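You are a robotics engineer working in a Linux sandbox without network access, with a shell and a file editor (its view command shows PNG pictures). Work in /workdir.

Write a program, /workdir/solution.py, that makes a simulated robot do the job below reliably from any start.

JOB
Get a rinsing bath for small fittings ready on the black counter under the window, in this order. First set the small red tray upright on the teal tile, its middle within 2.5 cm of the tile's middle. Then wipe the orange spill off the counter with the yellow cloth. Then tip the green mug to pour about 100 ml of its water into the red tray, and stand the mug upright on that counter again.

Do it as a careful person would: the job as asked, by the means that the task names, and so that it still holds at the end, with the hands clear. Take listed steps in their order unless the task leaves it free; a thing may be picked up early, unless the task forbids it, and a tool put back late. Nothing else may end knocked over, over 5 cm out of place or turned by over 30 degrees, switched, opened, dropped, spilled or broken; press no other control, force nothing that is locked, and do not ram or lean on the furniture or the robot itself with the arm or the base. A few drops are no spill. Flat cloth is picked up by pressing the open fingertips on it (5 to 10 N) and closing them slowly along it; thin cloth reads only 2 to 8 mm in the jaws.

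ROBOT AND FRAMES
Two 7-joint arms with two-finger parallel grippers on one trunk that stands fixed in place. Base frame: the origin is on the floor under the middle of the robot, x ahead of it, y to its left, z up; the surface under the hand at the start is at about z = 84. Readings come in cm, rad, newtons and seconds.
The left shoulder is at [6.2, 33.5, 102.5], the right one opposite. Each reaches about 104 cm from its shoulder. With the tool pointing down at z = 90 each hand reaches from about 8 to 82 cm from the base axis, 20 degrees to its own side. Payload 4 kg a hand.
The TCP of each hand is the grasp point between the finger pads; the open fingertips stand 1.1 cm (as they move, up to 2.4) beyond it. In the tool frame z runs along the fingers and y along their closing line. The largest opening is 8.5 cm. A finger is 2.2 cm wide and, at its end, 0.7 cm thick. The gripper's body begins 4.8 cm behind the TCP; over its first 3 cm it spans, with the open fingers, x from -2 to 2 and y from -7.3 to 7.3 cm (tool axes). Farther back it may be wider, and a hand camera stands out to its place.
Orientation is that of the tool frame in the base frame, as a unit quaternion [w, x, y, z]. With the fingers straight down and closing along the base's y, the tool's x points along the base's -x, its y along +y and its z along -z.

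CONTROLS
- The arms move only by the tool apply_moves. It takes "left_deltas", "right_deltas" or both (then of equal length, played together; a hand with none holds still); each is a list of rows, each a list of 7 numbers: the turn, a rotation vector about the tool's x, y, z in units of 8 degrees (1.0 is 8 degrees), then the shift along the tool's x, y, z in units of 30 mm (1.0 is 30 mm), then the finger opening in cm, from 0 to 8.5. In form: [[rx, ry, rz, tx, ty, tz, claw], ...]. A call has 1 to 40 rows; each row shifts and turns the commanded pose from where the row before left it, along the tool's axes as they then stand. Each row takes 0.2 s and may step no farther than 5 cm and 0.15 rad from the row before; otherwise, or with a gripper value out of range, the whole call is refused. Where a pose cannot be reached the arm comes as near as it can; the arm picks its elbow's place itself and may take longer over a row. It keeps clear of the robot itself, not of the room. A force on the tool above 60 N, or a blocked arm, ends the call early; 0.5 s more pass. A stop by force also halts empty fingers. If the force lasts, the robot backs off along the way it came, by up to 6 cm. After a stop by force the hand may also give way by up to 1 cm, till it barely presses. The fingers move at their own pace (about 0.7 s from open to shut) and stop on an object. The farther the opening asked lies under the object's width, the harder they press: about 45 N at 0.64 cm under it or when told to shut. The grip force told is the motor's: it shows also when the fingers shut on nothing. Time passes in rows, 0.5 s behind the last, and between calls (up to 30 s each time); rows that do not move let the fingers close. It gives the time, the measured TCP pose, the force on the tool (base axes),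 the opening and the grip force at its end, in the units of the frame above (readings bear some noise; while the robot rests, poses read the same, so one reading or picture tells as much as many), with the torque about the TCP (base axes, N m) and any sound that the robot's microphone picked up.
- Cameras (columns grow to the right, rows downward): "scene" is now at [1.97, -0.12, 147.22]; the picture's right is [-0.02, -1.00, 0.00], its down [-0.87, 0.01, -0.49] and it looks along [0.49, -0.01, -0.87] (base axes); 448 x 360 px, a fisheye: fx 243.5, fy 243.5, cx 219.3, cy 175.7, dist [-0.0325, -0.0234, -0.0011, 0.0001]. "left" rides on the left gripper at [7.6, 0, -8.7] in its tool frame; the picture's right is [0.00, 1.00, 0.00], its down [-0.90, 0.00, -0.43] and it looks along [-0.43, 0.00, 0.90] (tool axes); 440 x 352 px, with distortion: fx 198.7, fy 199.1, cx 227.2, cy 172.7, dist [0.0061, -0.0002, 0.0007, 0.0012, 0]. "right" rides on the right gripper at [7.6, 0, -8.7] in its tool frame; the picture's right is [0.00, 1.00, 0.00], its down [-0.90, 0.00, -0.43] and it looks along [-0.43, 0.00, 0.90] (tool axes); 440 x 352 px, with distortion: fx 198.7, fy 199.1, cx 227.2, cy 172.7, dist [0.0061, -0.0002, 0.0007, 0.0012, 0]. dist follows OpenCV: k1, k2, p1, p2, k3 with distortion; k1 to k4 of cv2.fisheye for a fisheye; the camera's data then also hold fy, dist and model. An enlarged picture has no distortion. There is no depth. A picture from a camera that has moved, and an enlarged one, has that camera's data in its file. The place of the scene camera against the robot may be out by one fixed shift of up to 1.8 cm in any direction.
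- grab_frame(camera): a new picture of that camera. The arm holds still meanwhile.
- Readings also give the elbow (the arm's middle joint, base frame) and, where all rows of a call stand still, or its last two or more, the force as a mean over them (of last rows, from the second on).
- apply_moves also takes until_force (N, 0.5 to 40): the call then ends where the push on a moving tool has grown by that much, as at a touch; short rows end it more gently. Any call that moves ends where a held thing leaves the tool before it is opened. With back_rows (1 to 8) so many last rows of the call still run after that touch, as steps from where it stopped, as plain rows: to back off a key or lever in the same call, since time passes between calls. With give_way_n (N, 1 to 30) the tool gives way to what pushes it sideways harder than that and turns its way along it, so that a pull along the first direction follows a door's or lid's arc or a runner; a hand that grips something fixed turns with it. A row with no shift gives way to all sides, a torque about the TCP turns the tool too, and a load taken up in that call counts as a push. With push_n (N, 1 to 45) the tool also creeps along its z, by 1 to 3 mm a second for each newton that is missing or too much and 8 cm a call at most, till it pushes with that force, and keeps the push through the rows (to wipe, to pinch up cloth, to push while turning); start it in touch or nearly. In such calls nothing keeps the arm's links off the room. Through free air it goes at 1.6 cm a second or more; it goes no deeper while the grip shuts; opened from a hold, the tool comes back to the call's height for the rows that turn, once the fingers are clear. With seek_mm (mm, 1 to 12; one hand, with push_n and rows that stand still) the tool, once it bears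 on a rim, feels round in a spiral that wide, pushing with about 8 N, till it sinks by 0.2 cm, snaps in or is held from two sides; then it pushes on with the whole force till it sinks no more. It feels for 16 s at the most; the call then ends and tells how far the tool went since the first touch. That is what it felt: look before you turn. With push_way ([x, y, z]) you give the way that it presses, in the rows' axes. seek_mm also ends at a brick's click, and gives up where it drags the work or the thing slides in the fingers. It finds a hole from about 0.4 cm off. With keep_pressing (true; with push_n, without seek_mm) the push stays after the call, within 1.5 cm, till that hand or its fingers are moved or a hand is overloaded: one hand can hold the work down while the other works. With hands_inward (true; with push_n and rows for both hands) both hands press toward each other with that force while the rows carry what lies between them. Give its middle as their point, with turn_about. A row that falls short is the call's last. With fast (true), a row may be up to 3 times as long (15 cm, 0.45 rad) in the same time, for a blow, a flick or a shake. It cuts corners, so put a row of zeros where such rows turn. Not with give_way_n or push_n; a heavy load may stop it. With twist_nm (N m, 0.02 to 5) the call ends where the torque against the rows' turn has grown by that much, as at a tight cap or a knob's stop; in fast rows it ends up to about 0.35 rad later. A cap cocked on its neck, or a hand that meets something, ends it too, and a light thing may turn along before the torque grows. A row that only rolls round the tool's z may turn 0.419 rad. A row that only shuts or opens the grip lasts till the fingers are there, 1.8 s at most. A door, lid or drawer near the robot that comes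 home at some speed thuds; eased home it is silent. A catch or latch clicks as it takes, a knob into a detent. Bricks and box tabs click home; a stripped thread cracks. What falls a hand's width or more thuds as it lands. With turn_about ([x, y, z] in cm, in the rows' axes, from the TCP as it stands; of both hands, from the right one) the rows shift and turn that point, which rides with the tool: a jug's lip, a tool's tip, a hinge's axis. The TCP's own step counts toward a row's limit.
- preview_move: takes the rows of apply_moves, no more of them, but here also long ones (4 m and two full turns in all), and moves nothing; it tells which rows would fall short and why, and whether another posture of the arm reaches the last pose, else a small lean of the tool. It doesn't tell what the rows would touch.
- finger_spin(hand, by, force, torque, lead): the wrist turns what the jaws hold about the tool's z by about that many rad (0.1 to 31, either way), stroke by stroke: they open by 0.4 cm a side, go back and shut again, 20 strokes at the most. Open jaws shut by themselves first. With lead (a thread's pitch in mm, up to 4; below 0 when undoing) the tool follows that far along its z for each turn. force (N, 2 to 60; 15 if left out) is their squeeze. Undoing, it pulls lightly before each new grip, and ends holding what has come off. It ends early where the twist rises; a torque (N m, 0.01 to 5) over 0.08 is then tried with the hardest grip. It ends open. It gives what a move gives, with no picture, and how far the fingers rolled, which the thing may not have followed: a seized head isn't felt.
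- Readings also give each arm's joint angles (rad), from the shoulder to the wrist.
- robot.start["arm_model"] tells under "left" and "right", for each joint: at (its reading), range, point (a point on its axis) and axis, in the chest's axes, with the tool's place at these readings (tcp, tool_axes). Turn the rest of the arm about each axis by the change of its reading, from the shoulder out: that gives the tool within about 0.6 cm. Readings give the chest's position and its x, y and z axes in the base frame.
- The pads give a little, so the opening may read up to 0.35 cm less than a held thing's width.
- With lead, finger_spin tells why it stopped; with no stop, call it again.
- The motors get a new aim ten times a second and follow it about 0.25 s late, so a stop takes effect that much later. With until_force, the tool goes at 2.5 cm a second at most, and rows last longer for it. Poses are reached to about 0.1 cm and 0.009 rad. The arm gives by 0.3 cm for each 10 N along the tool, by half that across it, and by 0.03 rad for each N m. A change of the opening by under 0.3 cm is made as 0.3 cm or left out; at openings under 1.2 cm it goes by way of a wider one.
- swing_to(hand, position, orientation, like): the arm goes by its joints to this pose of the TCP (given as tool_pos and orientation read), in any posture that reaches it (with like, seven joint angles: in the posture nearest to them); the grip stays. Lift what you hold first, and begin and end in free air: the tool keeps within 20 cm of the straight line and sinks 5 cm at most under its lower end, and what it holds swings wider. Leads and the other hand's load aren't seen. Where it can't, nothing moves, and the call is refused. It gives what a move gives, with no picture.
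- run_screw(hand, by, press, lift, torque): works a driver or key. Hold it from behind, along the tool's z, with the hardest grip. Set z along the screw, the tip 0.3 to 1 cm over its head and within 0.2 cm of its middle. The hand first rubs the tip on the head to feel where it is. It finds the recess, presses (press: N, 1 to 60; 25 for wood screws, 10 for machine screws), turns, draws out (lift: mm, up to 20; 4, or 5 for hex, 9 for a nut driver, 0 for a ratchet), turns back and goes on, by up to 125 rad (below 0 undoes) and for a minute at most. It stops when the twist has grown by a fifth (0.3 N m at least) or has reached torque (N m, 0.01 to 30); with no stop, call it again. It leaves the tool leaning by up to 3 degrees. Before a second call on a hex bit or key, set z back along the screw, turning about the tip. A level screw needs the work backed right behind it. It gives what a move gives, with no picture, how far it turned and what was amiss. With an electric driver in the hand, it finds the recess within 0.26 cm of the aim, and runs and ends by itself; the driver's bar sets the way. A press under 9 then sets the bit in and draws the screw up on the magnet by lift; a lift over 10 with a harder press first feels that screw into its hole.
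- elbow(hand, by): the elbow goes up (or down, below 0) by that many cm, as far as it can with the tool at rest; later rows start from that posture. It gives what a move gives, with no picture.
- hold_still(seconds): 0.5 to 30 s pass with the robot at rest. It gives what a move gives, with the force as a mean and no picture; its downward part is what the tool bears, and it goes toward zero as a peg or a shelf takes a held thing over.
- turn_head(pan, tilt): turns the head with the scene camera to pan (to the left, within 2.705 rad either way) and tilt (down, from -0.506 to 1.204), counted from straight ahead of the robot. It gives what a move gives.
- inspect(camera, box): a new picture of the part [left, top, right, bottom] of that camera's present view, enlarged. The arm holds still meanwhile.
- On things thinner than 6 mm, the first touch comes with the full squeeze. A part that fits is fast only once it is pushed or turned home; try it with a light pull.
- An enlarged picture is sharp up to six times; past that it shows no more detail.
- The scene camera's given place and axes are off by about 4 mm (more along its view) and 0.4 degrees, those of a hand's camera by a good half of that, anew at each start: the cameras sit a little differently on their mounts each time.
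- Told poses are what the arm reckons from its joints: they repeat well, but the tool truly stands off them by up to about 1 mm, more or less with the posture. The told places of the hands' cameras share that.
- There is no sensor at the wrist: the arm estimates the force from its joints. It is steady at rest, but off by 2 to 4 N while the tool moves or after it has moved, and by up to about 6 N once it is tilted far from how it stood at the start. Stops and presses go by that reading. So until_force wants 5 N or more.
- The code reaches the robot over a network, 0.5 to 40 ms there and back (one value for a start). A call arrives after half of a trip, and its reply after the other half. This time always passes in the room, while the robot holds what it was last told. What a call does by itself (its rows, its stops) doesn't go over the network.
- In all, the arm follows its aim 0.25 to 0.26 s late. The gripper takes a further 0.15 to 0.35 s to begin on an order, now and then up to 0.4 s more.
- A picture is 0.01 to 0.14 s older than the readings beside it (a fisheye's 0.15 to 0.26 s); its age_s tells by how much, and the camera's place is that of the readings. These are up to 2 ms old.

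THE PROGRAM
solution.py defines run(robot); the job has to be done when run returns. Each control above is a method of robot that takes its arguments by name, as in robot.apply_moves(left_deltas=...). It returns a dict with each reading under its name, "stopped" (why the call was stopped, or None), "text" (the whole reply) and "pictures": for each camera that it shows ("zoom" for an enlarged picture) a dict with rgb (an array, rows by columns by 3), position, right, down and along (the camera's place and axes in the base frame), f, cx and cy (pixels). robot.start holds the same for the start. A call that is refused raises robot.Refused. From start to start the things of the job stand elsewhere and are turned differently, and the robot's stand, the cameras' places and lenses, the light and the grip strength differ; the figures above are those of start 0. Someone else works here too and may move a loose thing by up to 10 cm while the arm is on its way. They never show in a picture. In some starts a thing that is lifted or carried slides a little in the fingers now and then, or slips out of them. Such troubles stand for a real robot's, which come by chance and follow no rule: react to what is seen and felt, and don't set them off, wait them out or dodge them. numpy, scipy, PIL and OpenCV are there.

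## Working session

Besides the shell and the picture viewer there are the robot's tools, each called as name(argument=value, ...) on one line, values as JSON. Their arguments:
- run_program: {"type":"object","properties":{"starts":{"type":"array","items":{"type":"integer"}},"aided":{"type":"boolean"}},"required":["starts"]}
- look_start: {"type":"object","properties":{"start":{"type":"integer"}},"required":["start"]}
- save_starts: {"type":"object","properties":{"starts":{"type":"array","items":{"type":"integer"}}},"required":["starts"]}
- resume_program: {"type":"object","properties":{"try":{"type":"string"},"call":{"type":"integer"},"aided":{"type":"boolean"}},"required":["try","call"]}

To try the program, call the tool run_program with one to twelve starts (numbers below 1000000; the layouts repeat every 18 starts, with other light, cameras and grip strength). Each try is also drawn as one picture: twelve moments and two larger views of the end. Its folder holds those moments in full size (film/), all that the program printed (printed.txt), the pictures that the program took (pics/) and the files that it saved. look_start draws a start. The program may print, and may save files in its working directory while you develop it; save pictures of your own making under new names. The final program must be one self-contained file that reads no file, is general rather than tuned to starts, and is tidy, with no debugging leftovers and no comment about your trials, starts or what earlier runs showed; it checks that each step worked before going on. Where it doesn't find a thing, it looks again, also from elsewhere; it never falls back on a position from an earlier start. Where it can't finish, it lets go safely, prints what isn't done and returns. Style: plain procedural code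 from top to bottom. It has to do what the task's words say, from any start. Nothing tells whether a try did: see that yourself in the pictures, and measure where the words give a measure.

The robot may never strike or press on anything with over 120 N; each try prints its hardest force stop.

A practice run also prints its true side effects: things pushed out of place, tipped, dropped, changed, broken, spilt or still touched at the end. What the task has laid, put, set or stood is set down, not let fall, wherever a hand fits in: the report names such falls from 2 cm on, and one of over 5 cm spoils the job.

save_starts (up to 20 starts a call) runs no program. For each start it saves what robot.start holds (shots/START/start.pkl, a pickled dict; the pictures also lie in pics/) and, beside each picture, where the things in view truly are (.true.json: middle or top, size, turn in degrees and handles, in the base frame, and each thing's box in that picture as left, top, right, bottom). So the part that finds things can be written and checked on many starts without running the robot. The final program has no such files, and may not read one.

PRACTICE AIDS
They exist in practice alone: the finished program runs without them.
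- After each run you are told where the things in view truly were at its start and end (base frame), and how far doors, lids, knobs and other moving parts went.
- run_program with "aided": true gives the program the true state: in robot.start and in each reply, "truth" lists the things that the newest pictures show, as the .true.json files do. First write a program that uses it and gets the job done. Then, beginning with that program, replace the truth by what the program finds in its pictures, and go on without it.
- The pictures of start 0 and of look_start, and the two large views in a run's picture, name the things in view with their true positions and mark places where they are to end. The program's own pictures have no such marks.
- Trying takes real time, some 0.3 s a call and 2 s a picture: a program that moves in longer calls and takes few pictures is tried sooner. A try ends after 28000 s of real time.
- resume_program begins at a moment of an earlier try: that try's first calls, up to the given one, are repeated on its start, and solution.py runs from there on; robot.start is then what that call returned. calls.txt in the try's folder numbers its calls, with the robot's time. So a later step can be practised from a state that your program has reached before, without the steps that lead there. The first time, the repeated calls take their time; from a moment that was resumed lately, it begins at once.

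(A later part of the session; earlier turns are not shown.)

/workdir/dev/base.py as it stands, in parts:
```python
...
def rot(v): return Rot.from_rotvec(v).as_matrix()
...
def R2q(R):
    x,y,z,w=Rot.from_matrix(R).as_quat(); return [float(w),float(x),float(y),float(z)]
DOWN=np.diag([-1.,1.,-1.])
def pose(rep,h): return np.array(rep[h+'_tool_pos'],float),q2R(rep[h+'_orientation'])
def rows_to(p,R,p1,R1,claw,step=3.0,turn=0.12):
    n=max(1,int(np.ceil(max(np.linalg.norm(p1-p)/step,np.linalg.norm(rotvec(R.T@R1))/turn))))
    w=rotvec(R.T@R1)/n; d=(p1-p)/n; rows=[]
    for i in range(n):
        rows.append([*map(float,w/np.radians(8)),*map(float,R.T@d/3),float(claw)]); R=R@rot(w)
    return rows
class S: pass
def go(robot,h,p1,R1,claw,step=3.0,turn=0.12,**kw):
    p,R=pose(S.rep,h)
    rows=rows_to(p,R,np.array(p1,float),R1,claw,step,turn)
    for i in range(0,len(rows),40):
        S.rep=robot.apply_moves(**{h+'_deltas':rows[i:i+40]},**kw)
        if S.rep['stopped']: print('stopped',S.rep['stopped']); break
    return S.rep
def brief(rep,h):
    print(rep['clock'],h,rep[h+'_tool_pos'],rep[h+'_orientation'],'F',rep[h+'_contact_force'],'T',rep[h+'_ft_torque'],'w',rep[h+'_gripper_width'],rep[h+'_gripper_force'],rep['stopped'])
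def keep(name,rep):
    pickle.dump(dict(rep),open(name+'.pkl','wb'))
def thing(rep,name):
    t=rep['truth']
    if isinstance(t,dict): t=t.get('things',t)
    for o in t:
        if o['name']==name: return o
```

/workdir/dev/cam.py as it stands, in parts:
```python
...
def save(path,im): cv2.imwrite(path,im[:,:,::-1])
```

View /workdir/viz/t.png

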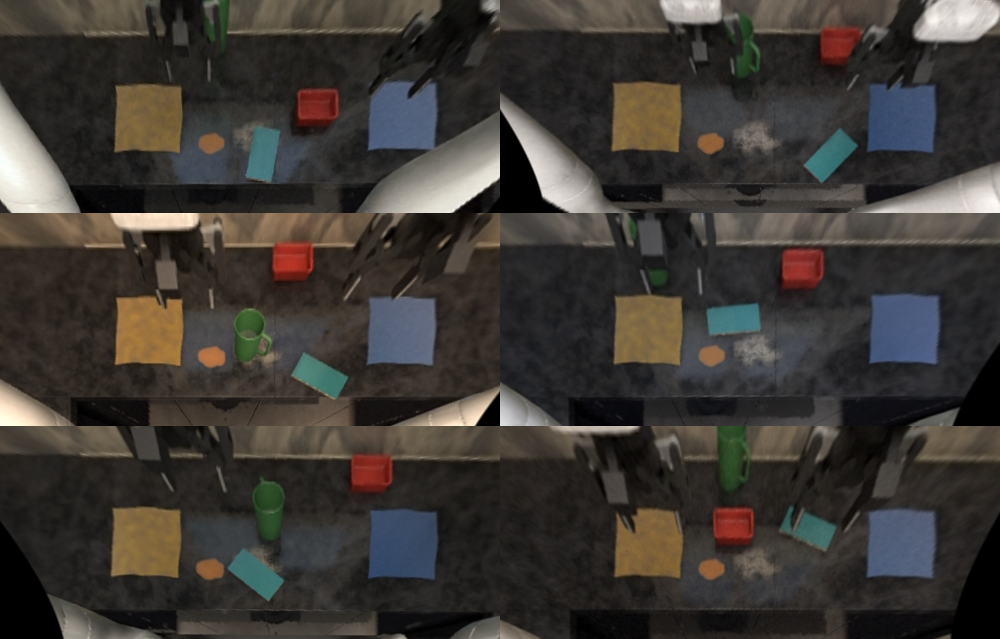

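```bash
cd /workdir/dev && cat > p2.py <<'EOF'
def snap(robot,box=None):
    return robot.inspect(camera='scene',box=box) if box else robot.grab_frame(camera='scene')
def run(robot):
    S.rep=robot.start
    c=np.array(thing(robot.start,'polishing cloth')['centre']); 
    sp=np.array([46.0,20.3,84.])
    robot.turn_head(pan=0.5,tilt=0.85)
    g=c+[-4,-5,0]
    R=rot([0,0,np.radians(90)])@DOWN
    r=go(robot,'left',g+[0,0,15],R,8.5); brief(r,'left')
    r=go(robot,'left',g+[0,0,3],R,8.5); brief(r,'left')
    r=go(robot,'left',g+[0,0,0],R,8.5,step=0.3,until_force=6); brief(r,'left'); print(r['text'])
    rows=[[0,0,0,0,0,0,float(w)] for w in np.linspace(8.2,0,16)]+[[0]*7]*3
    r=S.rep=robot.apply_moves(left_deltas=rows,push_n=8); brief(r,'left')
    box=[120,90,340,270]
    snap(robot,box); robot.grab_frame(camera='left')
    p,R=pose(r,'left')
    r=go(robot,'left',p+[0,0,2],R,0); brief(r,'left'); snap(robot,box)
    r=go(robot,'left',[sp[0],sp[1]+8,p[2]+1],R,0,step=1.5); brief(r,'left'); snap(robot,box)
    r=go(robot,'left',[sp[0],sp[1]+8,p[2]-1],R,0,step=0.3,until_force=6); brief(r,'left')
    p,R=pose(r,'left')
    r=go(robot,'left',[sp[0],sp[1]-6,p[2]],R,0,step=1,push_n=8); brief(r,'left'); snap(robot,box)
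    p,R=pose(r,'left')
    r=go(robot,'left',p+[0,0,10],R,0); brief(r,'left'); snap(robot,box)
    r=go(robot,'left',p+[0,0,26],R,0); brief(r,'left'); snap(robot,box); robot.grab_frame(camera='left')
    r=go(robot,'left',p+[9,36,26],R,0); brief(r,'left'); snap(robot,box)
    print(thing(r,'polishing cloth'))
EOF
cat base.py p2.py > ../solution.py
cat > sheet.py <<'EOF'
import sys,glob
from PIL import Image, ImageDraw
d=sorted(glob.glob('/workdir/runs/'+sys.argv[1]+'*'))[-1]
fs=sorted(glob.glob(d+'/pics/*.png'))
a=int(sys.argv[2]) if len(sys.argv)>2 else 3; b=int(sys.argv[3]) if len(sys.argv)>3 else 999
sc=float(sys.argv[4]) if len(sys.argv)>4 else 0.75
fs=fs[a:b]; w,h=int(448*sc),int(360*sc); n=max(1,1344//w)
W=Image.new('RGB',(w*min(n,len(fs)),h*((len(fs)+n-1)//n)))
for k,f in enumerate(fs):
    im=Image.open(f).convert('RGB'); im.thumbnail((w,h)); ImageDraw.Draw(im).text((3,3),str(a+k)+' '+f.split('/')[-1],fill=(255,255,0)); W.paste(im,(w*(k%n),h*(k//n)))
W.save('/workdir/viz/t.png'); print(d,len(fs))
EOF
```

```text
(no output)
```

run_program(starts=[4], aided=true)

```text
start 4: the program ran to its end; ended at 34 s after 21 calls; force stops 0; side effects: polish rag is still touched; picture: runs/004_start4/film.png
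truly, at the start (base frame, cm): tag tray middle [80.1, -35.2, 85.7], turned -90.0 degrees; wall tile middle [36.7, -31.8, 84.4], turned -176.0 degrees; polishing cloth middle [55.1, 44.9, 84.1], its own corners [[41.8, 58.5, 84.1], [41.4, 32.5, 84.1], [67.7, 31.7, 84.1], [68.1, 57.8, 84.1]], 100% lying open; mug middle [62.9, 5.7, 90.0], turned 146.0 degrees; window counter top [58.0, -5.0, 84.0], turned -90.0 degrees; counter cloth middle [55.1, -55.2, 84.1], its own corners [[41.8, -41.5, 84.1], [41.4, -67.5, 84.1], [67.7, -68.3, 84.1], [68.0, -42.2, 84.1]], 100% lying open
truly, at the end (base frame, cm): tag tray middle [80.1, -35.2, 85.7], turned -90.0 degrees; wall tile middle [36.7, -31.8, 84.4], turned -176.0 degrees; polishing cloth middle [55.4, 52.9, 104.9], its own corners [[51.9, 56.7, 97.9], [54.4, 48.3, 101.0], [56.1, 45.3, 96.8], [58.1, 58.9, 93.8]], 23% lying open; mug middle [62.9, 5.7, 90.0], turned 146.0 degrees; window counter top [58.0, -5.0, 84.0], turned -90.0 degrees; counter cloth middle [55.1, -55.2, 84.1], its own corners [[41.8, -41.5, 84.1], [41.4, -67.5, 84.1], [67.7, -68.3, 84.1], [68.0, -42.2, 84.1]], 100% lying open
0.705, 0.709, 0.001]
left_contact_force: [-0.5, -1.4, 1.1]
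left_ft_torque: [0.18, 0.04, 0.08]
left_gripper_width: 8.53
left_gripper_force: 0.2
left_joint angles: [-0.236, 0.581, -0.124, 1.752, 0.096, 0.813, 1.642]
left_elbow: [28.31, 38.88, 137.69]
right_tool_pos: [27.05, -60.51, 113.06]
right_orientation: [0.0, 0.0, 1.0, 0.0]
right_contact_force: [-2.6, -0.6, -0.6]
right_ft_torque: [0.07, -0.26, 0.03]
right_gripper_width: 8.53
right_gripper_force: 0.1
right_joint angles: [-0.909, 0.075, 0.014, 1.508, -0.002, 1.557, -2.218]
right_elbow: [7.49, -35.89, 144.4]
left joints allow a turn about the tool's z of: [2.269, -5.76]
chest position: [-0.01, 0.0, 102.46]
chest axes: [[1.0, 0.0, 0.0], [0.0, 1.0, 0.0], [0.0, 0.0, 1.0]]
head pan, tilt: [0.497, 0.85]
stopped in row 9 (left hand): the force on the tool changed by as much as was asked; the commanded pose now lies on the row's line, as far along as the tool got
18.9 left [51.31, 39.9, 86.54] [-0.003, 0.707, -0.707, 0.005] F [-1.3, -1.9, 8.0] T [0.17, -0.29, -0.07] w 0.32 7.0 None
19.6 left [51.15, 39.88, 87.93] [-0.001, 0.707, -0.707, 0.003] F [0.8, -0.8, -1.3] T [0.15, -0.01, -0.14] w 0.32 7.4 None
22.0 left [45.99, 28.29, 87.64] [-0.001, 0.707, -0.707, 0.002] F [-0.6, -0.3, -0.8] T [0.17, 0.06, -0.01] w 0.32 7.1 None
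stopped stopped in row 6 (left hand): the force on the tool changed by as much as was asked; the commanded pose now lies on the row's line, as far along as the tool got
23.8 left [46.05, 28.27, 86.58] [-0.005, 0.707, -0.707, 0.005] F [0.8, 0.0, 0.5] T [-0.07, 0.15, 0.13] w 0.32 6.9 stopped in row 6 (left hand): the force on the tool changed by as much as was asked; the commanded pose now lies on the row's line, as far along as the tool got
27.1 left [46.13, 14.4, 86.54] [0.007, -0.707, 0.707, -0.004] F [-2.0, 3.0, 9.4] T [0.28, 0.15, -0.01] w 0.32 6.9 None
28.6 left [46.04, 14.34, 96.17] [0.005, -0.707, 0.707, -0.005] F [0.5, -0.1, -0.1] T [0.1, 0.17, -0.18] w 0.32 7.0 None
30.5 left [46.14, 14.42, 112.6] [0.005, -0.707, 0.707, -0.005] F [-0.4, -0.9, -0.1] T [0.24, 0.02, -0.08] w 0.32 6.9 None
33.7 left [55.14, 50.48, 112.6] [0.008, -0.706, 0.708, -0.003] F [-0.7, -0.6, -0.1] T [0.08, -0.18, 0.04] w 0.32 6.5 None
{'name': 'polishing cloth', 'centre': [55.4, 53.0, 105.0], 'corners': [[63.5, 52.0, 99.3], [51.6, 63.1, 104.3], [49.7, 62.7, 105.4], [53.9, 43.3, 109.9]], 'top_z': 112.7, 'own_corners': [[52.2, 56.7, 97.9], [54.4, 48.3, 101.0], [56.2, 45.3, 96.8], [58.1, 59.1, 93.9]], 'lies_open': 0.23}
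```

```bash
cd /workdir/dev && python3 sheet.py 004; grep -v '^right\|^chest' ../runs/004*/printed.txt | cut -c1-250
```

```text
/workdir/runs/004_start4 9
4.7 left [51.11, 39.96, 99.05] [0.002, 0.709, -0.705, -0.001] F [-0.1, -0.7, -0.2] T [0.12, -0.11, 0.07] w 8.53 0.1 None
6.2 left [51.13, 39.9, 87.18] [0.002, -0.705, 0.709, 0.001] F [-1.2, -1.4, 0.5] T [0.24, -0.14, 0.06] w 8.53 0.0 None
stopped stopped in row 9 (left hand): the force on the tool changed by as much as was asked; the commanded pose now lies on the row's line, as far along as the tool got
8.5 left [51.18, 39.86, 85.22] [0.001, -0.705, 0.709, 0.001] F [-0.5, -1.4, 1.1] T [0.18, 0.04, 0.08] w 8.53 0.2 stopped in row 9 (left hand): the force on the tool changed by as much as was asked; the commanded pose now lies on the row's line, as fa
clock: 8.5
left_tool_pos: [51.18, 39.86, 85.22]
left_orientation: [0.001, -0.705, 0.709, 0.001]
left_contact_force: [-0.5, -1.4, 1.1]
left_ft_torque: [0.18, 0.04, 0.08]
left_gripper_width: 8.53
left_gripper_force: 0.2
left_joint angles: [-0.236, 0.581, -0.124, 1.752, 0.096, 0.813, 1.642]
left_elbow: [28.31, 38.88, 137.69]
left joints allow a turn about the tool's z of: [2.269, -5.76]
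head pan, tilt: [0.497, 0.85]
stopped in row 9 (left hand): the force on the tool changed by as much as was asked; the commanded pose now lies on the row's line, as far along as the tool got
18.9 left [51.31, 39.9, 86.54] [-0.003, 0.707, -0.707, 0.005] F [-1.3, -1.9, 8.0] T [0.17, -0.29, -0.07] w 0.32 7.0 None
19.6 left [51.15, 39.88, 87.93] [-0.001, 0.707, -0.707, 0.003] F [0.8, -0.8, -1.3] T [0.15, -0.01, -0.14] w 0.32 7.4 None
22.0 left [45.99, 28.29, 87.64] [-0.001, 0.707, -0.707, 0.002] F [-0.6, -0.3, -0.8] T [0.17, 0.06, -0.01] w 0.32 7.1 None
stopped stopped in row 6 (left hand): the force on the tool changed by as much as was asked; the commanded pose now lies on the row's line, as far along as the tool got
23.8 left [46.05, 28.27, 86.58] [-0.005, 0.707, -0.707, 0.005] F [0.8, 0.0, 0.5] T [-0.07, 0.15, 0.13] w 0.32 6.9 stopped in row 6 (left hand): the force on the tool changed by as much as was asked; the commanded pose now lies on the row's line, as f
27.1 left [46.13, 14.4, 86.54] [0.007, -0.707, 0.707, -0.004] F [-2.0, 3.0, 9.4] T [0.28, 0.15, -0.01] w 0.32 6.9 None
28.6 left [46.04, 14.34, 96.17] [0.005, -0.707, 0.707, -0.005] F [0.5, -0.1, -0.1] T [0.1, 0.17, -0.18] w 0.32 7.0 None
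30.5 left [46.14, 14.42, 112.6] [0.005, -0.707, 0.707, -0.005] F [-0.4, -0.9, -0.1] T [0.24, 0.02, -0.08] w 0.32 6.9 None
33.7 left [55.14, 50.48, 112.6] [0.008, -0.706, 0.708, -0.003] F [-0.7, -0.6, -0.1] T [0.08, -0.18, 0.04] w 0.32 6.5 None
{'name': 'polishing cloth', 'centre': [55.4, 53.0, 105.0], 'corners': [[63.5, 52.0, 99.3], [51.6, 63.1, 104.3], [49.7, 62.7, 105.4], [53.9, 43.3, 109.9]], 'top_z': 112.7, 'own_corners': [[52.2, 56.7, 97.9], [54.4, 48.3, 101.0], [56.2, 45.3, 96.8], [5
```

View /workdir/viz/t.png

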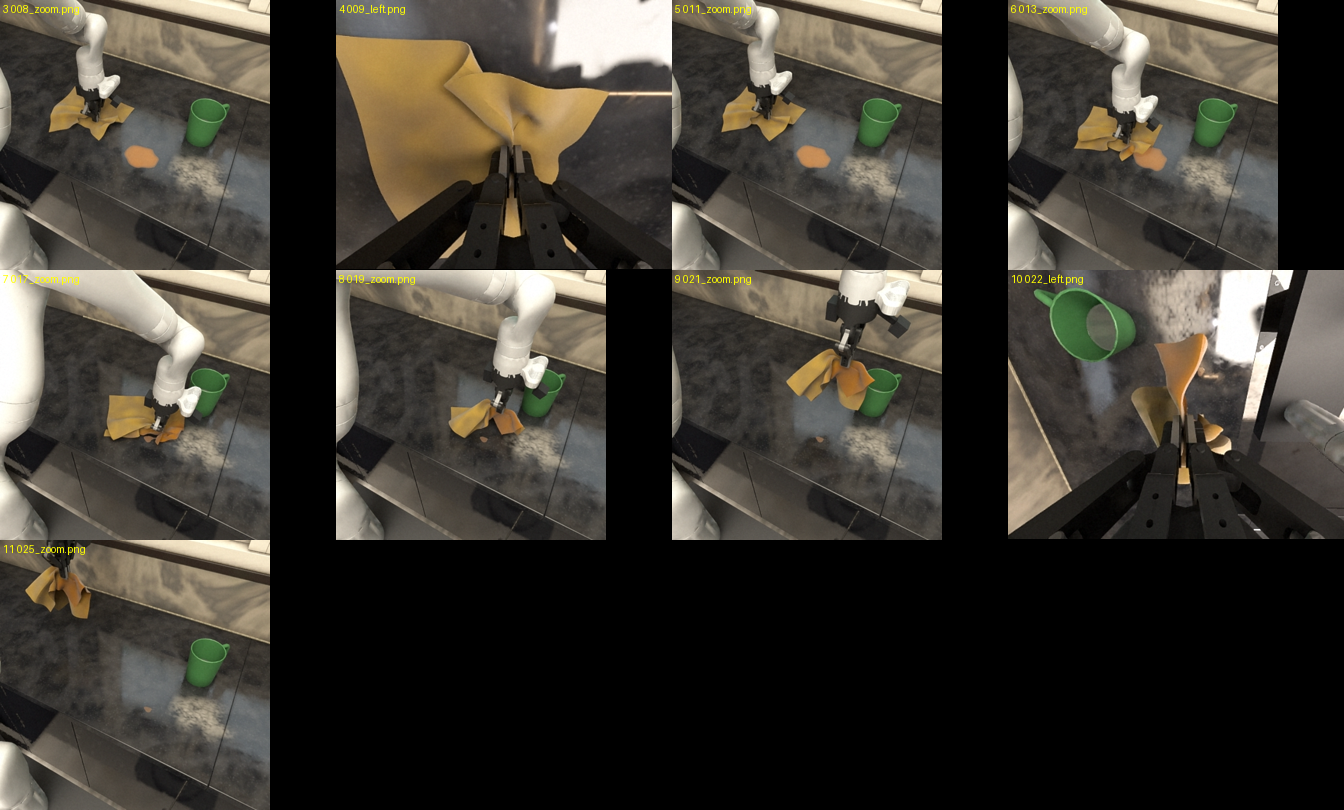

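```bash
cd /workdir/dev && cat >> base.py <<'EOF'
UP=np.array([0,0,1.])
def heading(a): return np.array([np.cos(a),np.sin(a),0.])
def grasp_R(a,tau):
    """tool leaning by tau toward heading a, camera on that side"""
    t=heading(a); z=-np.cos(tau)*UP+np.sin(tau)*t; x=np.cos(tau)*t+np.sin(tau)*UP
    return np.c_[x,np.cross(z,x),z]
LOG=[]
def brief(rep,h,tag=''):
    LOG.append(' '.join(map(str,[tag,rep['clock'],h,rep[h+'_tool_pos'],'F',rep[h+'_contact_force'],'T',rep[h+'_ft_torque'],'w',rep[h+'_gripper_width'],rep[h+'_gripper_force'],'q',np.round(rep[h+'_joint angles'],1).tolist(),str(rep['stopped'])[:50],[k for k in rep if 'reach' in k or 'sound' in k]])))
    open('log.txt','w').write('\n'.join(LOG)+'\n')
def path(robot,h,poses,claw,step=3.0,turn=0.12,**kw):
    p,R=pose(S.rep,h); rows=[]
    for p1,R1 in poses:
        rows+=rows_to(p,R,np.array(p1,float),R1,claw,step,turn); p,R=np.array(p1,float),R1
    for i in range(0,len(rows),40):
        S.rep=robot.apply_moves(**{h+'_deltas':rows[i:i+40]},**kw)
        if S.rep['stopped']: break
    return S.rep
def grip(robot,h,w,n=2):
    S.rep=robot.apply_moves(**{h+'_deltas':[[0,0,0,0,0,0,w]]*n}); return S.rep
def go(robot,h,p1,R1,claw,step=3.0,turn=0.12,**kw): return path(robot,h,[(p1,R1)],claw,step,turn,**kw)
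rad=np.radians
EOF
cat > p3.py <<'EOF'
def run(robot):
    S.rep=robot.start; h='right'
    go(robot,'left',[30,55,115],DOWN,8.5)
    robot.turn_head(pan=-0.35,tilt=0.8)
    t=np.array([74.9,-46.1,84]); tile=np.array([58,-29.2,84.9]); m=np.array([63.24,-4.83,84])
    R=grasp_R(0,rad(20)); g=t+[0,6.7,3.3]
    r=path(robot,h,[([40,-50,112],DOWN@rot([0,0,1.6])),(g+[-3,0,12],R)],3.5); brief(r,h)
    keep('t0',robot.grab_frame(camera=h))
    r=go(robot,h,g+[0,0,4],R,3.5); brief(r,h); keep('t1',robot.grab_frame(camera=h))
    r=go(robot,h,g,R,3.5,step=0.5,until_force=8); brief(r,h)
    r=grip(robot,h,0); brief(r,h,'shut')
    r=go(robot,h,g+[0,0,3],R,0); brief(r,h); keep('t2',robot.grab_frame(camera=h)); LOG.append(str(thing(r,'tag tray')))
    Y=rot([0,0,rad(85)]); g2=tile+Y@(g-t); R2=Y@R
    r=go(robot,h,g2+[0,0,2],R2,0); brief(r,h); keep('t3',robot.grab_frame(camera=h))
    r=go(robot,h,g2+[0,0,-1],R2,0,step=0.3,until_force=5); brief(r,h)
    r=grip(robot,h,3.5); r=go(robot,h,g2+[0,0,8],R2,3.5); brief(r,h); r=robot.grab_frame(camera=h); keep('t4',r); LOG.append(str(thing(r,'tag tray')))
    R=grasp_R(0,rad(20)); g=m+[0,4.85,11.3]
    r=path(robot,h,[(g2+[0,0,18],R2),(g+[-2,0,7],R)],3.5); brief(r,h); keep('m0',robot.grab_frame(camera=h))
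    r=go(robot,h,g+[0,0,4],R,3.5); brief(r,h)
    r=go(robot,h,g,R,3.5,step=0.5,until_force=8); brief(r,h)
    r=grip(robot,h,0); brief(r,h,'shut'); keep('m1',robot.grab_frame(camera=h))
    r=go(robot,h,g+[0,0,2],R,0,step=1); brief(r,h); r=robot.grab_frame(camera=h); keep('m2',r); LOG.append(str(thing(r,'mug')))
    lip0=m+[0,-4.9,12]
    def at(lip,phi):
        Q=rot([phi,0,0]); return lip+Q@(g-lip0),Q@R
    r=go(robot,h,*at(tile+[0,8,13],0),0,step=1.5); brief(r,h)
    r=path(robot,h,[at(tile+[0,2,12],rad(25)),at(tile+[0,1.5,9],rad(45))],0,step=1.5,turn=0.06); brief(r,h)
    for a in (45,50,55,60,65,70):
        r=go(robot,h,*at(tile+[0,1.5,8.5],rad(a)),0,step=1.5,turn=0.02); brief(r,h,a); 
        keep('p%d'%a,robot.grab_frame(camera=h))
        r=S.rep=robot.hold_still(seconds=2); brief(r,h,a)
        r=robot.inspect(camera='scene',box=[160,100,280,200]); LOG.append(str(thing(r,'mug')))
    r=path(robot,h,[at(tile+[0,1.5,9],rad(45)),at(tile+[0,2,12],rad(25)),at(tile+[0,8,13],0)],0,step=1.5,turn=0.06); brief(r,h)
    keep('m3',robot.grab_frame(camera=h))
    r=go(robot,h,g+[0,0,2],R,0,step=1.5); brief(r,h)
    r=go(robot,h,g+[0,0,-1],R,0,step=0.3,until_force=8); brief(r,h)
    r=grip(robot,h,3.5); r=go(robot,h,g+[0,0,8],R,3.5); brief(r,h); keep('m4',robot.grab_frame(camera=h))
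    r=go(robot,h,tile+[-3,0,18],grasp_R(0,rad(25)),8.5); r=robot.inspect(camera=h,box=[140,100,310,240]); keep('e',r); LOG.append(str(r['truth'])); brief(S.rep,h)
EOF
cat base.py p3.py > ../solution.py
```

```text
(no output)
```

run_program(starts=[8], aided=true)

```text
start 8: the program ran to its end; ended at 81 s after 82 calls; force stops 0; side effects: none; picture: runs/005_start8/film.png
truly, at the start (base frame, cm): tag tray middle [74.9, -46.1, 85.7], turned -90.0 degrees; wall tile middle [58.0, -29.2, 84.4], turned 175.0 degrees; polishing cloth middle [60.1, 24.9, 84.1], its own corners [[46.8, 38.5, 84.1], [46.4, 12.5, 84.1], [72.7, 11.7, 84.1], [73.1, 37.8, 84.1]], 100% lying open; mug middle [65.2, -5.7, 90.0], turned 156.0 degrees; window counter top [63.0, -25.0, 84.0], turned -90.0 degrees
truly, at the end (base frame, cm): tag tray middle [74.9, -46.1, 85.7], turned -90.0 degrees; wall tile middle [58.0, -29.2, 84.4], turned 175.0 degrees; polishing cloth middle [60.1, 24.9, 84.1], its own corners [[46.8, 38.5, 84.1], [46.4, 12.5, 84.1], [72.7, 11.7, 84.1], [73.1, 37.8, 84.1]], 100% lying open; mug middle [65.2, -5.7, 90.0], turned 156.0 degrees; window counter top [63.0, -25.0, 84.0], turned -90.0 degrees
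```

```bash
cd /workdir/dev && python3 sheet.py 005; cut -c1-200 ../runs/005*/log.txt
```

```text
/workdir/runs/005_start8 23
 11.5 right [38.49, -51.15, 112.41] F [0.0, -0.6, -1.1] T [0.17, -0.11, 0.22] w 3.51 0.1 q [0.4, 0.9, 2.1, 1.5, -0.8, 2.0, -3.1] None ['right hand out of reach, approached as far as the arm can']
 12.2 right [38.48, -51.15, 112.23] F [1.1, -0.6, -0.1] T [0.13, 0.16, 0.22] w 3.51 0.1 q [0.4, 0.9, 2.1, 1.5, -0.8, 2.0, -3.1] None ['right hand out of reach, approached as far as the arm can']
 15.0 right [38.3, -50.31, 110.7] F [-0.7, -0.7, -0.6] T [0.19, -0.1, 0.1] w 3.51 0.0 q [0.4, 0.9, 2.2, 1.6, -0.8, 2.1, -3.1] None ['right hand out of reach, approached as far as the arm can']
shut 16.3 right [38.31, -50.31, 110.7] F [-0.7, -0.7, -0.6] T [0.17, -0.1, 0.11] w 0.0 31.4 q [0.4, 0.9, 2.2, 1.6, -0.8, 2.1, -3.1] None []
 17.0 right [38.33, -50.31, 110.61] F [-0.6, -0.5, 0.2] T [0.19, -0.04, 0.12] w 0.0 31.5 q [0.4, 0.9, 2.2, 1.6, -0.8, 2.0, -3.1] None ['right hand out of reach, approached as far as the arm can']
{'name': 'tag tray', 'centre': [74.9, -46.1, 85.7], 'size': [14.0, 10.0, 3.5], 'yaw': -90.0, 'tilt': 0, 'foot_top_z': [84.0, 87.5]}
 17.8 right [38.62, -49.67, 109.85] F [-0.3, 0.7, -0.6] T [-0.08, 0.04, 0.14] w 0.0 30.9 q [0.4, 0.9, 2.2, 1.6, -0.9, 2.0, -3.1] None ['right hand out of reach, approached as far as the arm can']
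 23.5 right [39.97, -46.83, 105.44] F [1.5, 0.5, -2.7] T [-0.08, 0.32, 0.13] w 0.0 30.4 q [0.4, 1.0, 2.2, 1.7, -0.9, 2.0, -3.1] None ['right hand out of reach, approached as far as the arm can']
 25.7 right [40.02, -46.67, 105.22] F [1.8, -0.4, -2.9] T [0.13, 0.31, 0.11] w 3.48 0.1 q [0.4, 1.0, 2.2, 1.7, -0.9, 2.0, -3.1] None ['right hand out of reach, approached as far as the arm can']
{'name': 'tag tray', 'centre': [74.9, -46.1, 85.7], 'size': [14.0, 10.0, 3.5], 'yaw': -90.0, 'tilt': 0, 'foot_top_z': [84.0, 87.5]}
 26.5 right [40.02, -46.43, 105.2] F [0.6, 0.9, -2.1] T [0.01, 0.06, 0.17] w 3.48 0.1 q [0.4, 1.0, 2.2, 1.7, -0.9, 2.0, -3.1] None ['right hand out of reach, approached as far as the arm can']
 27.2 right [40.03, -46.44, 105.2] F [0.5, 0.6, -2.2] T [0.02, 0.06, 0.19] w 3.48 0.1 q [0.4, 1.0, 2.2, 1.7, -0.9, 2.0, -3.1] None ['right hand out of reach, approached as far as the arm can']
 30.6 right [37.96, -44.25, 103.83] F [0.1, -0.5, -0.9] T [0.08, -0.04, 0.02] w 3.48 0.0 q [0.5, 1.0, 2.2, 1.8, -0.9, 2.0, -3.1] None ['right hand out of reach, approached as far as the arm can']
shut 32.1 right [37.96, -44.25, 103.83] F [0.1, -0.5, -1.0] T [0.09, -0.03, 0.0] w 0.0 31.9 q [0.5, 1.0, 2.2, 1.8, -0.9, 2.0, -3.1] None []
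 33.7 right [37.16, -43.41, 103.33] F [-1.0, 0.6, -1.6] T [0.07, -0.11, 0.04] w 0.0 32.4 q [0.5, 1.1, 2.3, 1.9, -0.9, 2.0, -3.1] None ['right hand out of reach, approached as far as the arm can']
{'name': 'mug', 'centre': [65.2, -5.7, 90.0], 'size': [14.3, 10.0, 12.0], 'yaw': 156.0, 'tilt': 0, 'foot_top_z': [84.0, 96.0]}
 34.5 right [37.16, -43.43, 103.34] F [-1.0, 0.7, -1.6] T [0.09, -0.12, 0.04] w 0.0 32.2 q [0.5, 1.1, 2.3, 1.9, -0.9, 2.1, -3.1] None ['right hand out of reach, approached as far as the arm can']
 35.2 right [37.16, -43.43, 103.34] F [-1.1, 0.7, -1.7] T [0.09, -0.13, 0.03] w 0.0 32.2 q [0.5, 1.1, 2.3, 1.9, -0.9, 2.1, -3.1] None ['right hand out of reach, approached as far as the arm can']
45 42.7 right [34.09, -40.64, 99.42] F [0.1, 1.1, -0.2] T [-0.14, 0.1, 0.19] w 0.0 32.1 q [0.5, 1.1, 2.3, 2.1, -0.8, 2.0, -3.1] None ['right hand out of reach, approached as far as the arm can']
45 45.2 right [34.1, -40.65, 99.43] F [0.0, 1.0, -0.1] T [-0.14, 0.09, 0.18] w 0.0 31.6 q [0.5, 1.1, 2.3, 2.1, -0.8, 2.0, -3.1] None []
{'name': 'mug', 'centre': [65.2, -5.7, 90.0], 'size': [14.3, 10.0, 12.0], 'yaw': 156.0, 'tilt': 0, 'foot_top_z': [84.0, 96.0]}
50 47.6 right [33.72, -40.41, 98.96] F [-0.2, 0.6, 0.1] T [-0.06, 0.04, 0.34] w 0.0 32.1 q [0.5, 1.1, 2.2, 2.1, -0.8, 2.0, -3.1] None ['right hand out of reach, approached as far as the arm can']
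50 50.1 right [33.73, -40.4, 98.96] F [-0.3, 0.6, 0.1] T [-0.05, 0.02, 0.33] w 0.0 31.6 q [0.5, 1.1, 2.2, 2.1, -0.8, 2.0, -3.1] None []
{'name': 'mug', 'centre': [65.2, -5.7, 90.0], 'size': [14.3, 10.0, 12.0], 'yaw': 156.0, 'tilt': 0, 'foot_top_z': [84.0, 96.0]}
55 52.5 right [33.42, -39.98, 98.53] F [0.4, 0.6, 0.1] T [-0.08, -0.11, 0.19] w 0.0 32.0 q [0.5, 1.1, 2.2, 2.1, -0.8, 2.0, -3.1] None ['right hand out of reach, approached as far as the arm can']
55 55.0 right [33.42, -39.98, 98.53] F [0.4, 0.6, 0.2] T [-0.08, -0.1, 0.21] w 0.0 32.0 q [0.5, 1.1, 2.2, 2.1, -0.8, 2.0, -3.1] None []
{'name': 'mug', 'centre': [65.2, -5.7, 90.0], 'size': [14.3, 10.0, 12.0], 'yaw': 156.0, 'tilt': 0, 'foot_top_z': [84.0, 96.0]}
60 57.4 right [33.12, -39.7, 98.16] F [-1.2, 1.4, 0.1] T [-0.18, -0.43, 0.16] w 0.0 32.0 q [0.5, 1.1, 2.2, 2.1, -0.8, 2.0, -3.1] None ['right hand out of reach, approached as far as the arm can']
60 59.9 right [33.13, -39.71, 98.16] F [-1.1, 1.4, 0.0] T [-0.16, -0.45, 0.17] w 0.0 31.8 q [0.5, 1.1, 2.2, 2.1, -0.8, 2.0, -3.1] None []
{'name': 'mug', 'centre': [65.2, -5.7, 90.0], 'size': [14.3, 10.0, 12.0], 'yaw': 156.0, 'tilt': 0, 'foot_top_z': [84.0, 96.0]}
65 62.3 right [32.75, -39.39, 97.79] F [-1.2, 0.3, -0.2] T [-0.04, -0.27, 0.16] w 0.0 31.4 q [0.5, 1.1, 2.2, 2.1, -0.8, 2.0, -3.1] None ['right hand out of reach, approached as far as the arm can']
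65 64.8 right [32.75, -39.4, 97.79] F [-1.2, 0.3, -0.2] T [-0.05, -0.24, 0.17] w 0.0 32.1 q [0.5, 1.1, 2.2, 2.1, -0.8, 2.0, -3.1] None []
{'name': 'mug', 'centre': [65.2, -5.7, 90.0], 'size': [14.3, 10.0, 12.0], 'yaw': 156.0, 'tilt': 0, 'foot_top_z': [84.0, 96.0]}
70 67.4 right [32.4, -38.97, 97.35] F [-0.4, -0.7, 1.3] T [0.04, 0.01, 0.14] w 0.0 31.7 q [0.4, 1.1, 2.2, 2.1, -0.8, 2.0, -3.1] None ['right hand out of reach, approached as far as the arm can']
70 69.9 right [32.4, -38.97, 97.35] F [-0.4, -0.7, 1.3] T [0.05, 0.02, 0.13] w 0.0 32.6 q [0.4, 1.1, 2.2, 2.1, -0.8, 2.0, -3.1] None []
{'name': 'mug', 'centre': [65.2, -5.7, 90.0], 'size': [14.3, 10.0, 12.0], 'yaw': 156.0, 'tilt': 0, 'foot_top_z': [84.0, 96.0]}
 70.6 right [32.4, -38.97, 97.35] F [-0.4, -0.8, 1.4] T [0.07, 0.02, 0.15] w 0.0 32.3 q [0.4, 1.1, 2.2, 2.1, -0.8, 2.0, -3.1] None ['right hand out of reach, approached as far as the arm can']
 71.4 right [32.45, -38.89, 97.24] F [-0.5, -0.2, 1.5] T [-0.04, -0.02, 0.19] w 0.0 32.2 q [0.4, 1.1, 2.2, 2.2, -0.8, 2.0, -3.1] None ['right hand out of reach, approached as far as the arm can']
 77.1 right [30.9, -36.25, 96.53] F [0.3, -0.5, -0.2] T [0.18, 0.01, 0.13] w 0.0 31.9 q [0.5, 1.1, 2.3, 2.3, -0.7, 2.0, -3.1] None []
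 79.5 right [30.9, -36.25, 96.53] F [0.3, -0.6, -0.4] T [0.19, -0.03, 0.13] w 3.48 0.1 q [0.5, 1.1, 2.3, 2.3, -0.7, 2.0, -3.1] None ['right hand out of reach, approached as far as the arm can']
[{'name': 'tag tray', 'centre': [74.9, -46.1, 85.7], 'size': [14.0, 10.0, 3.5], 'yaw': -90.0, 'tilt': 0, 'foot_top_z': [84.0, 87.5]}, {'name': 'wall tile', 'centre': [58.0, -29.2, 84.4], 'size': [20.0
 80.9 right [30.9, -36.25, 96.53] F [0.3, -0.5, -0.3] T [0.2, 0.0, 0.14] w 8.52 0.0 q [0.5, 1.1, 2.3, 2.3, -0.7, 2.0, -3.1] None ['right hand out of reach, approached as far as the arm can']
```

View /workdir/viz/t.png

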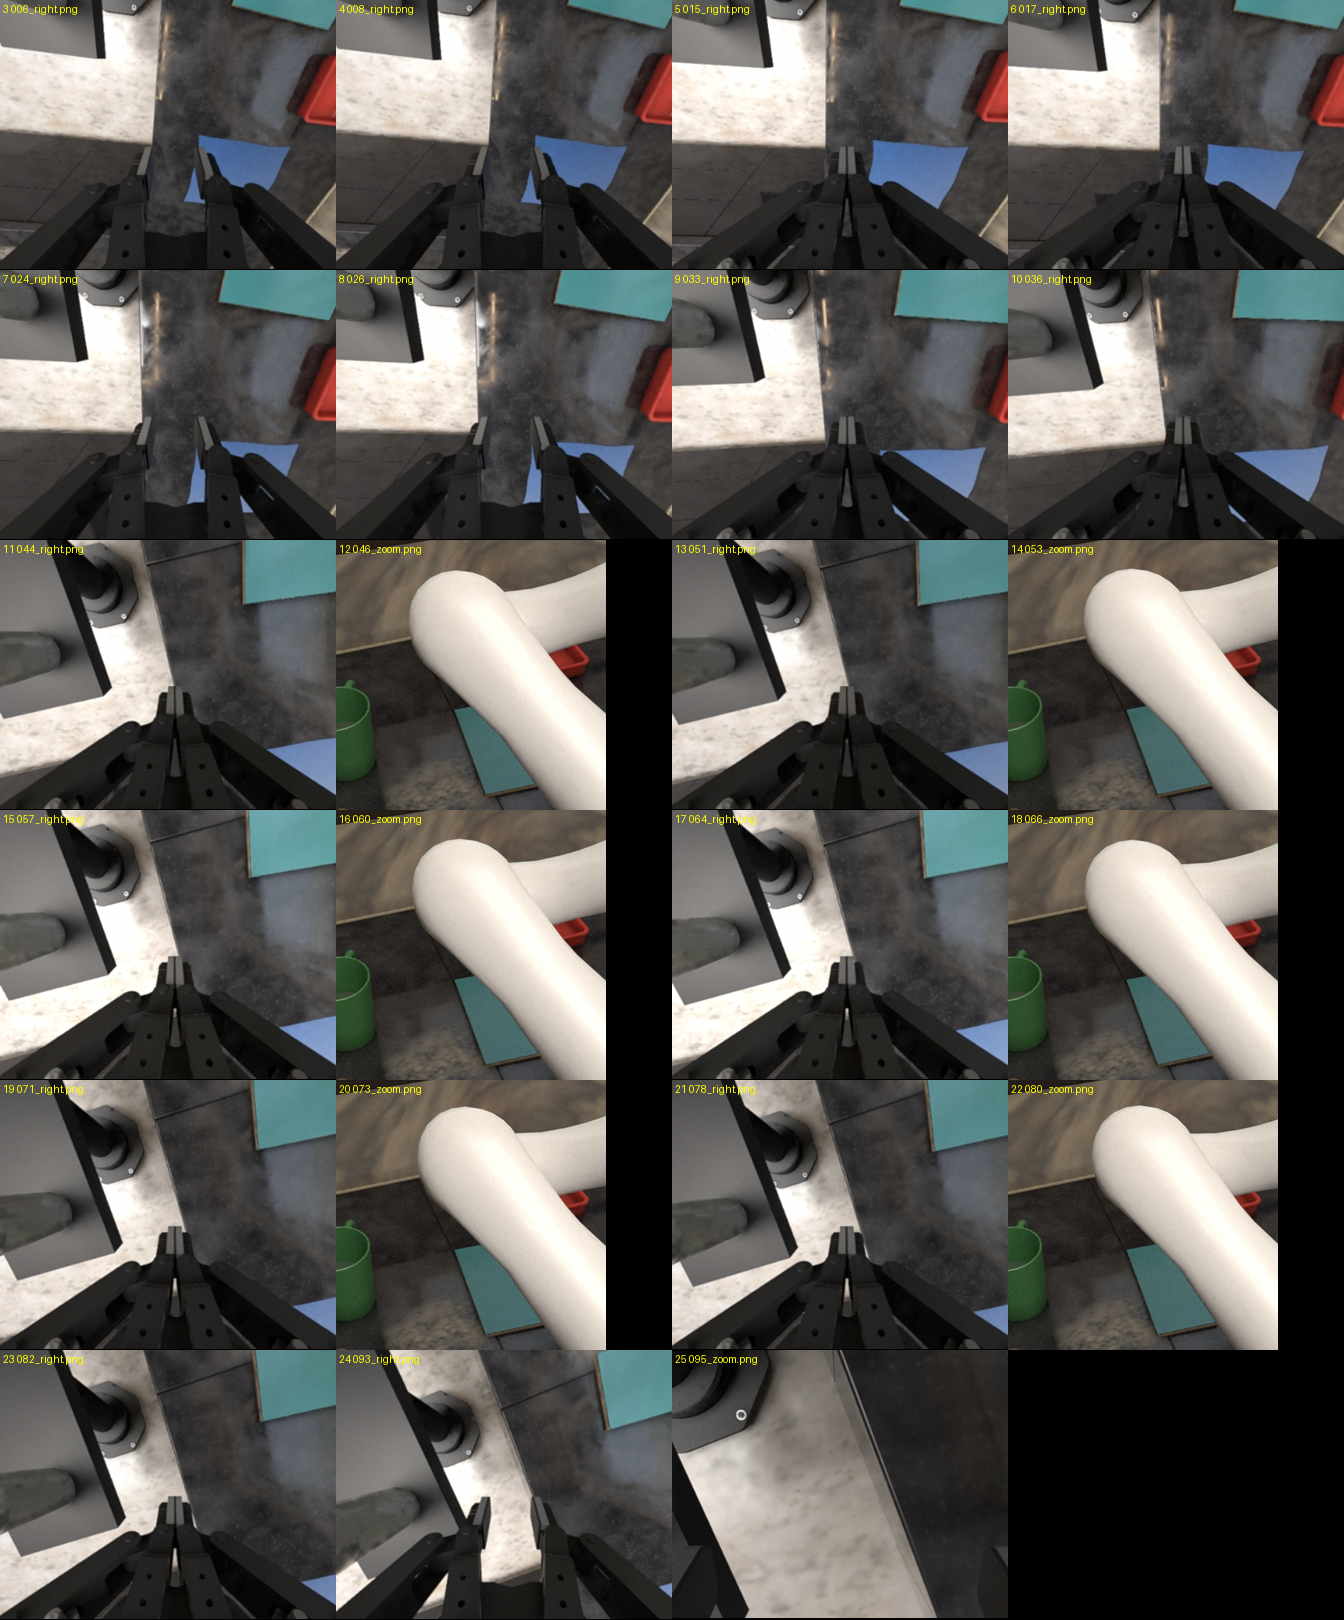

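```bash
cd /workdir/dev && cat >> base.py <<'EOF'
SIDE={'left':1,'right':-1}
UPPER,FORE,HAND=42.07,31.44,30.95
def shoulder(h): return np.array([6.2,33.5*SIDE[h],102.5])
def ready(robot,h):
    a=SIDE[h]*rad(45); R=grasp_R(a,0.1); p=shoulder(h)+36*heading(a)+[0,0,12]
    S.rep=robot.swing_to(hand=h,position=p.tolist(),orientation=R2q(R),like=[-abs(a),0.1,0,1.5,0,1.45,0]); brief(S.rep,h,'ready')
def check(r):
    if any('reach' in k for k in r): brief(r,'right','SHORT'); raise SystemExit
_path=path
def path(*a,**k):
    r=_path(*a,**k); check(r); return r
EOF
python3 - <<'EOF'
s=open('/workdir/dev/p3.py').read()
s=s.replace("go(robot,'left',[30,55,115],DOWN,8.5)","ready(robot,'left'); ready(robot,'right')\n    for pan,tilt in ((0.9,0.2),(-0.9,0.2),(0,0.7)):\n        robot.turn_head(pan=pan,tilt=tilt); robot.grab_frame(camera='scene')")
s=s.replace("([40,-50,112],DOWN@rot([0,0,1.6])),","")
s=s.replace("; brief(r,h,a); \n","\n")
open('/workdir/dev/p3.py','w').write(s)
EOF
cat base.py p3.py > ../solution.py
```

```text
(no output)
```

run_program(starts=[8], aided=true)

```text
start 8: the program ran to its end; ended at 94 s after 66 calls; force stops 0; side effects: spilled 26 ml or g; something was spilt; picture: runs/006_start8/film.png
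truly, at the start (base frame, cm): tag tray middle [74.9, -46.1, 85.7], turned -90.0 degrees; wall tile middle [58.0, -29.2, 84.4], turned 175.0 degrees; polishing cloth middle [60.1, 24.9, 84.1], its own corners [[46.8, 38.5, 84.1], [46.4, 12.5, 84.1], [72.7, 11.7, 84.1], [73.1, 37.8, 84.1]], 100% lying open; mug middle [65.2, -5.7, 90.0], turned 156.0 degrees; window counter top [63.0, -25.0, 84.0], turned -90.0 degrees
truly, at the end (base frame, cm): tag tray middle [58.1, -29.2, 86.6], turned -5.0 degrees; wall tile middle [58.0, -29.2, 84.4], turned 175.0 degrees; polishing cloth middle [60.1, 24.9, 84.1], its own corners [[46.8, 38.5, 84.1], [46.4, 12.5, 84.1], [72.7, 11.7, 84.1], [73.1, 37.8, 84.1]], 100% lying open; mug middle [65.4, -5.1, 90.0], turned 158.0 degrees; window counter top [63.0, -25.0, 84.0], turned -90.0 degrees
```

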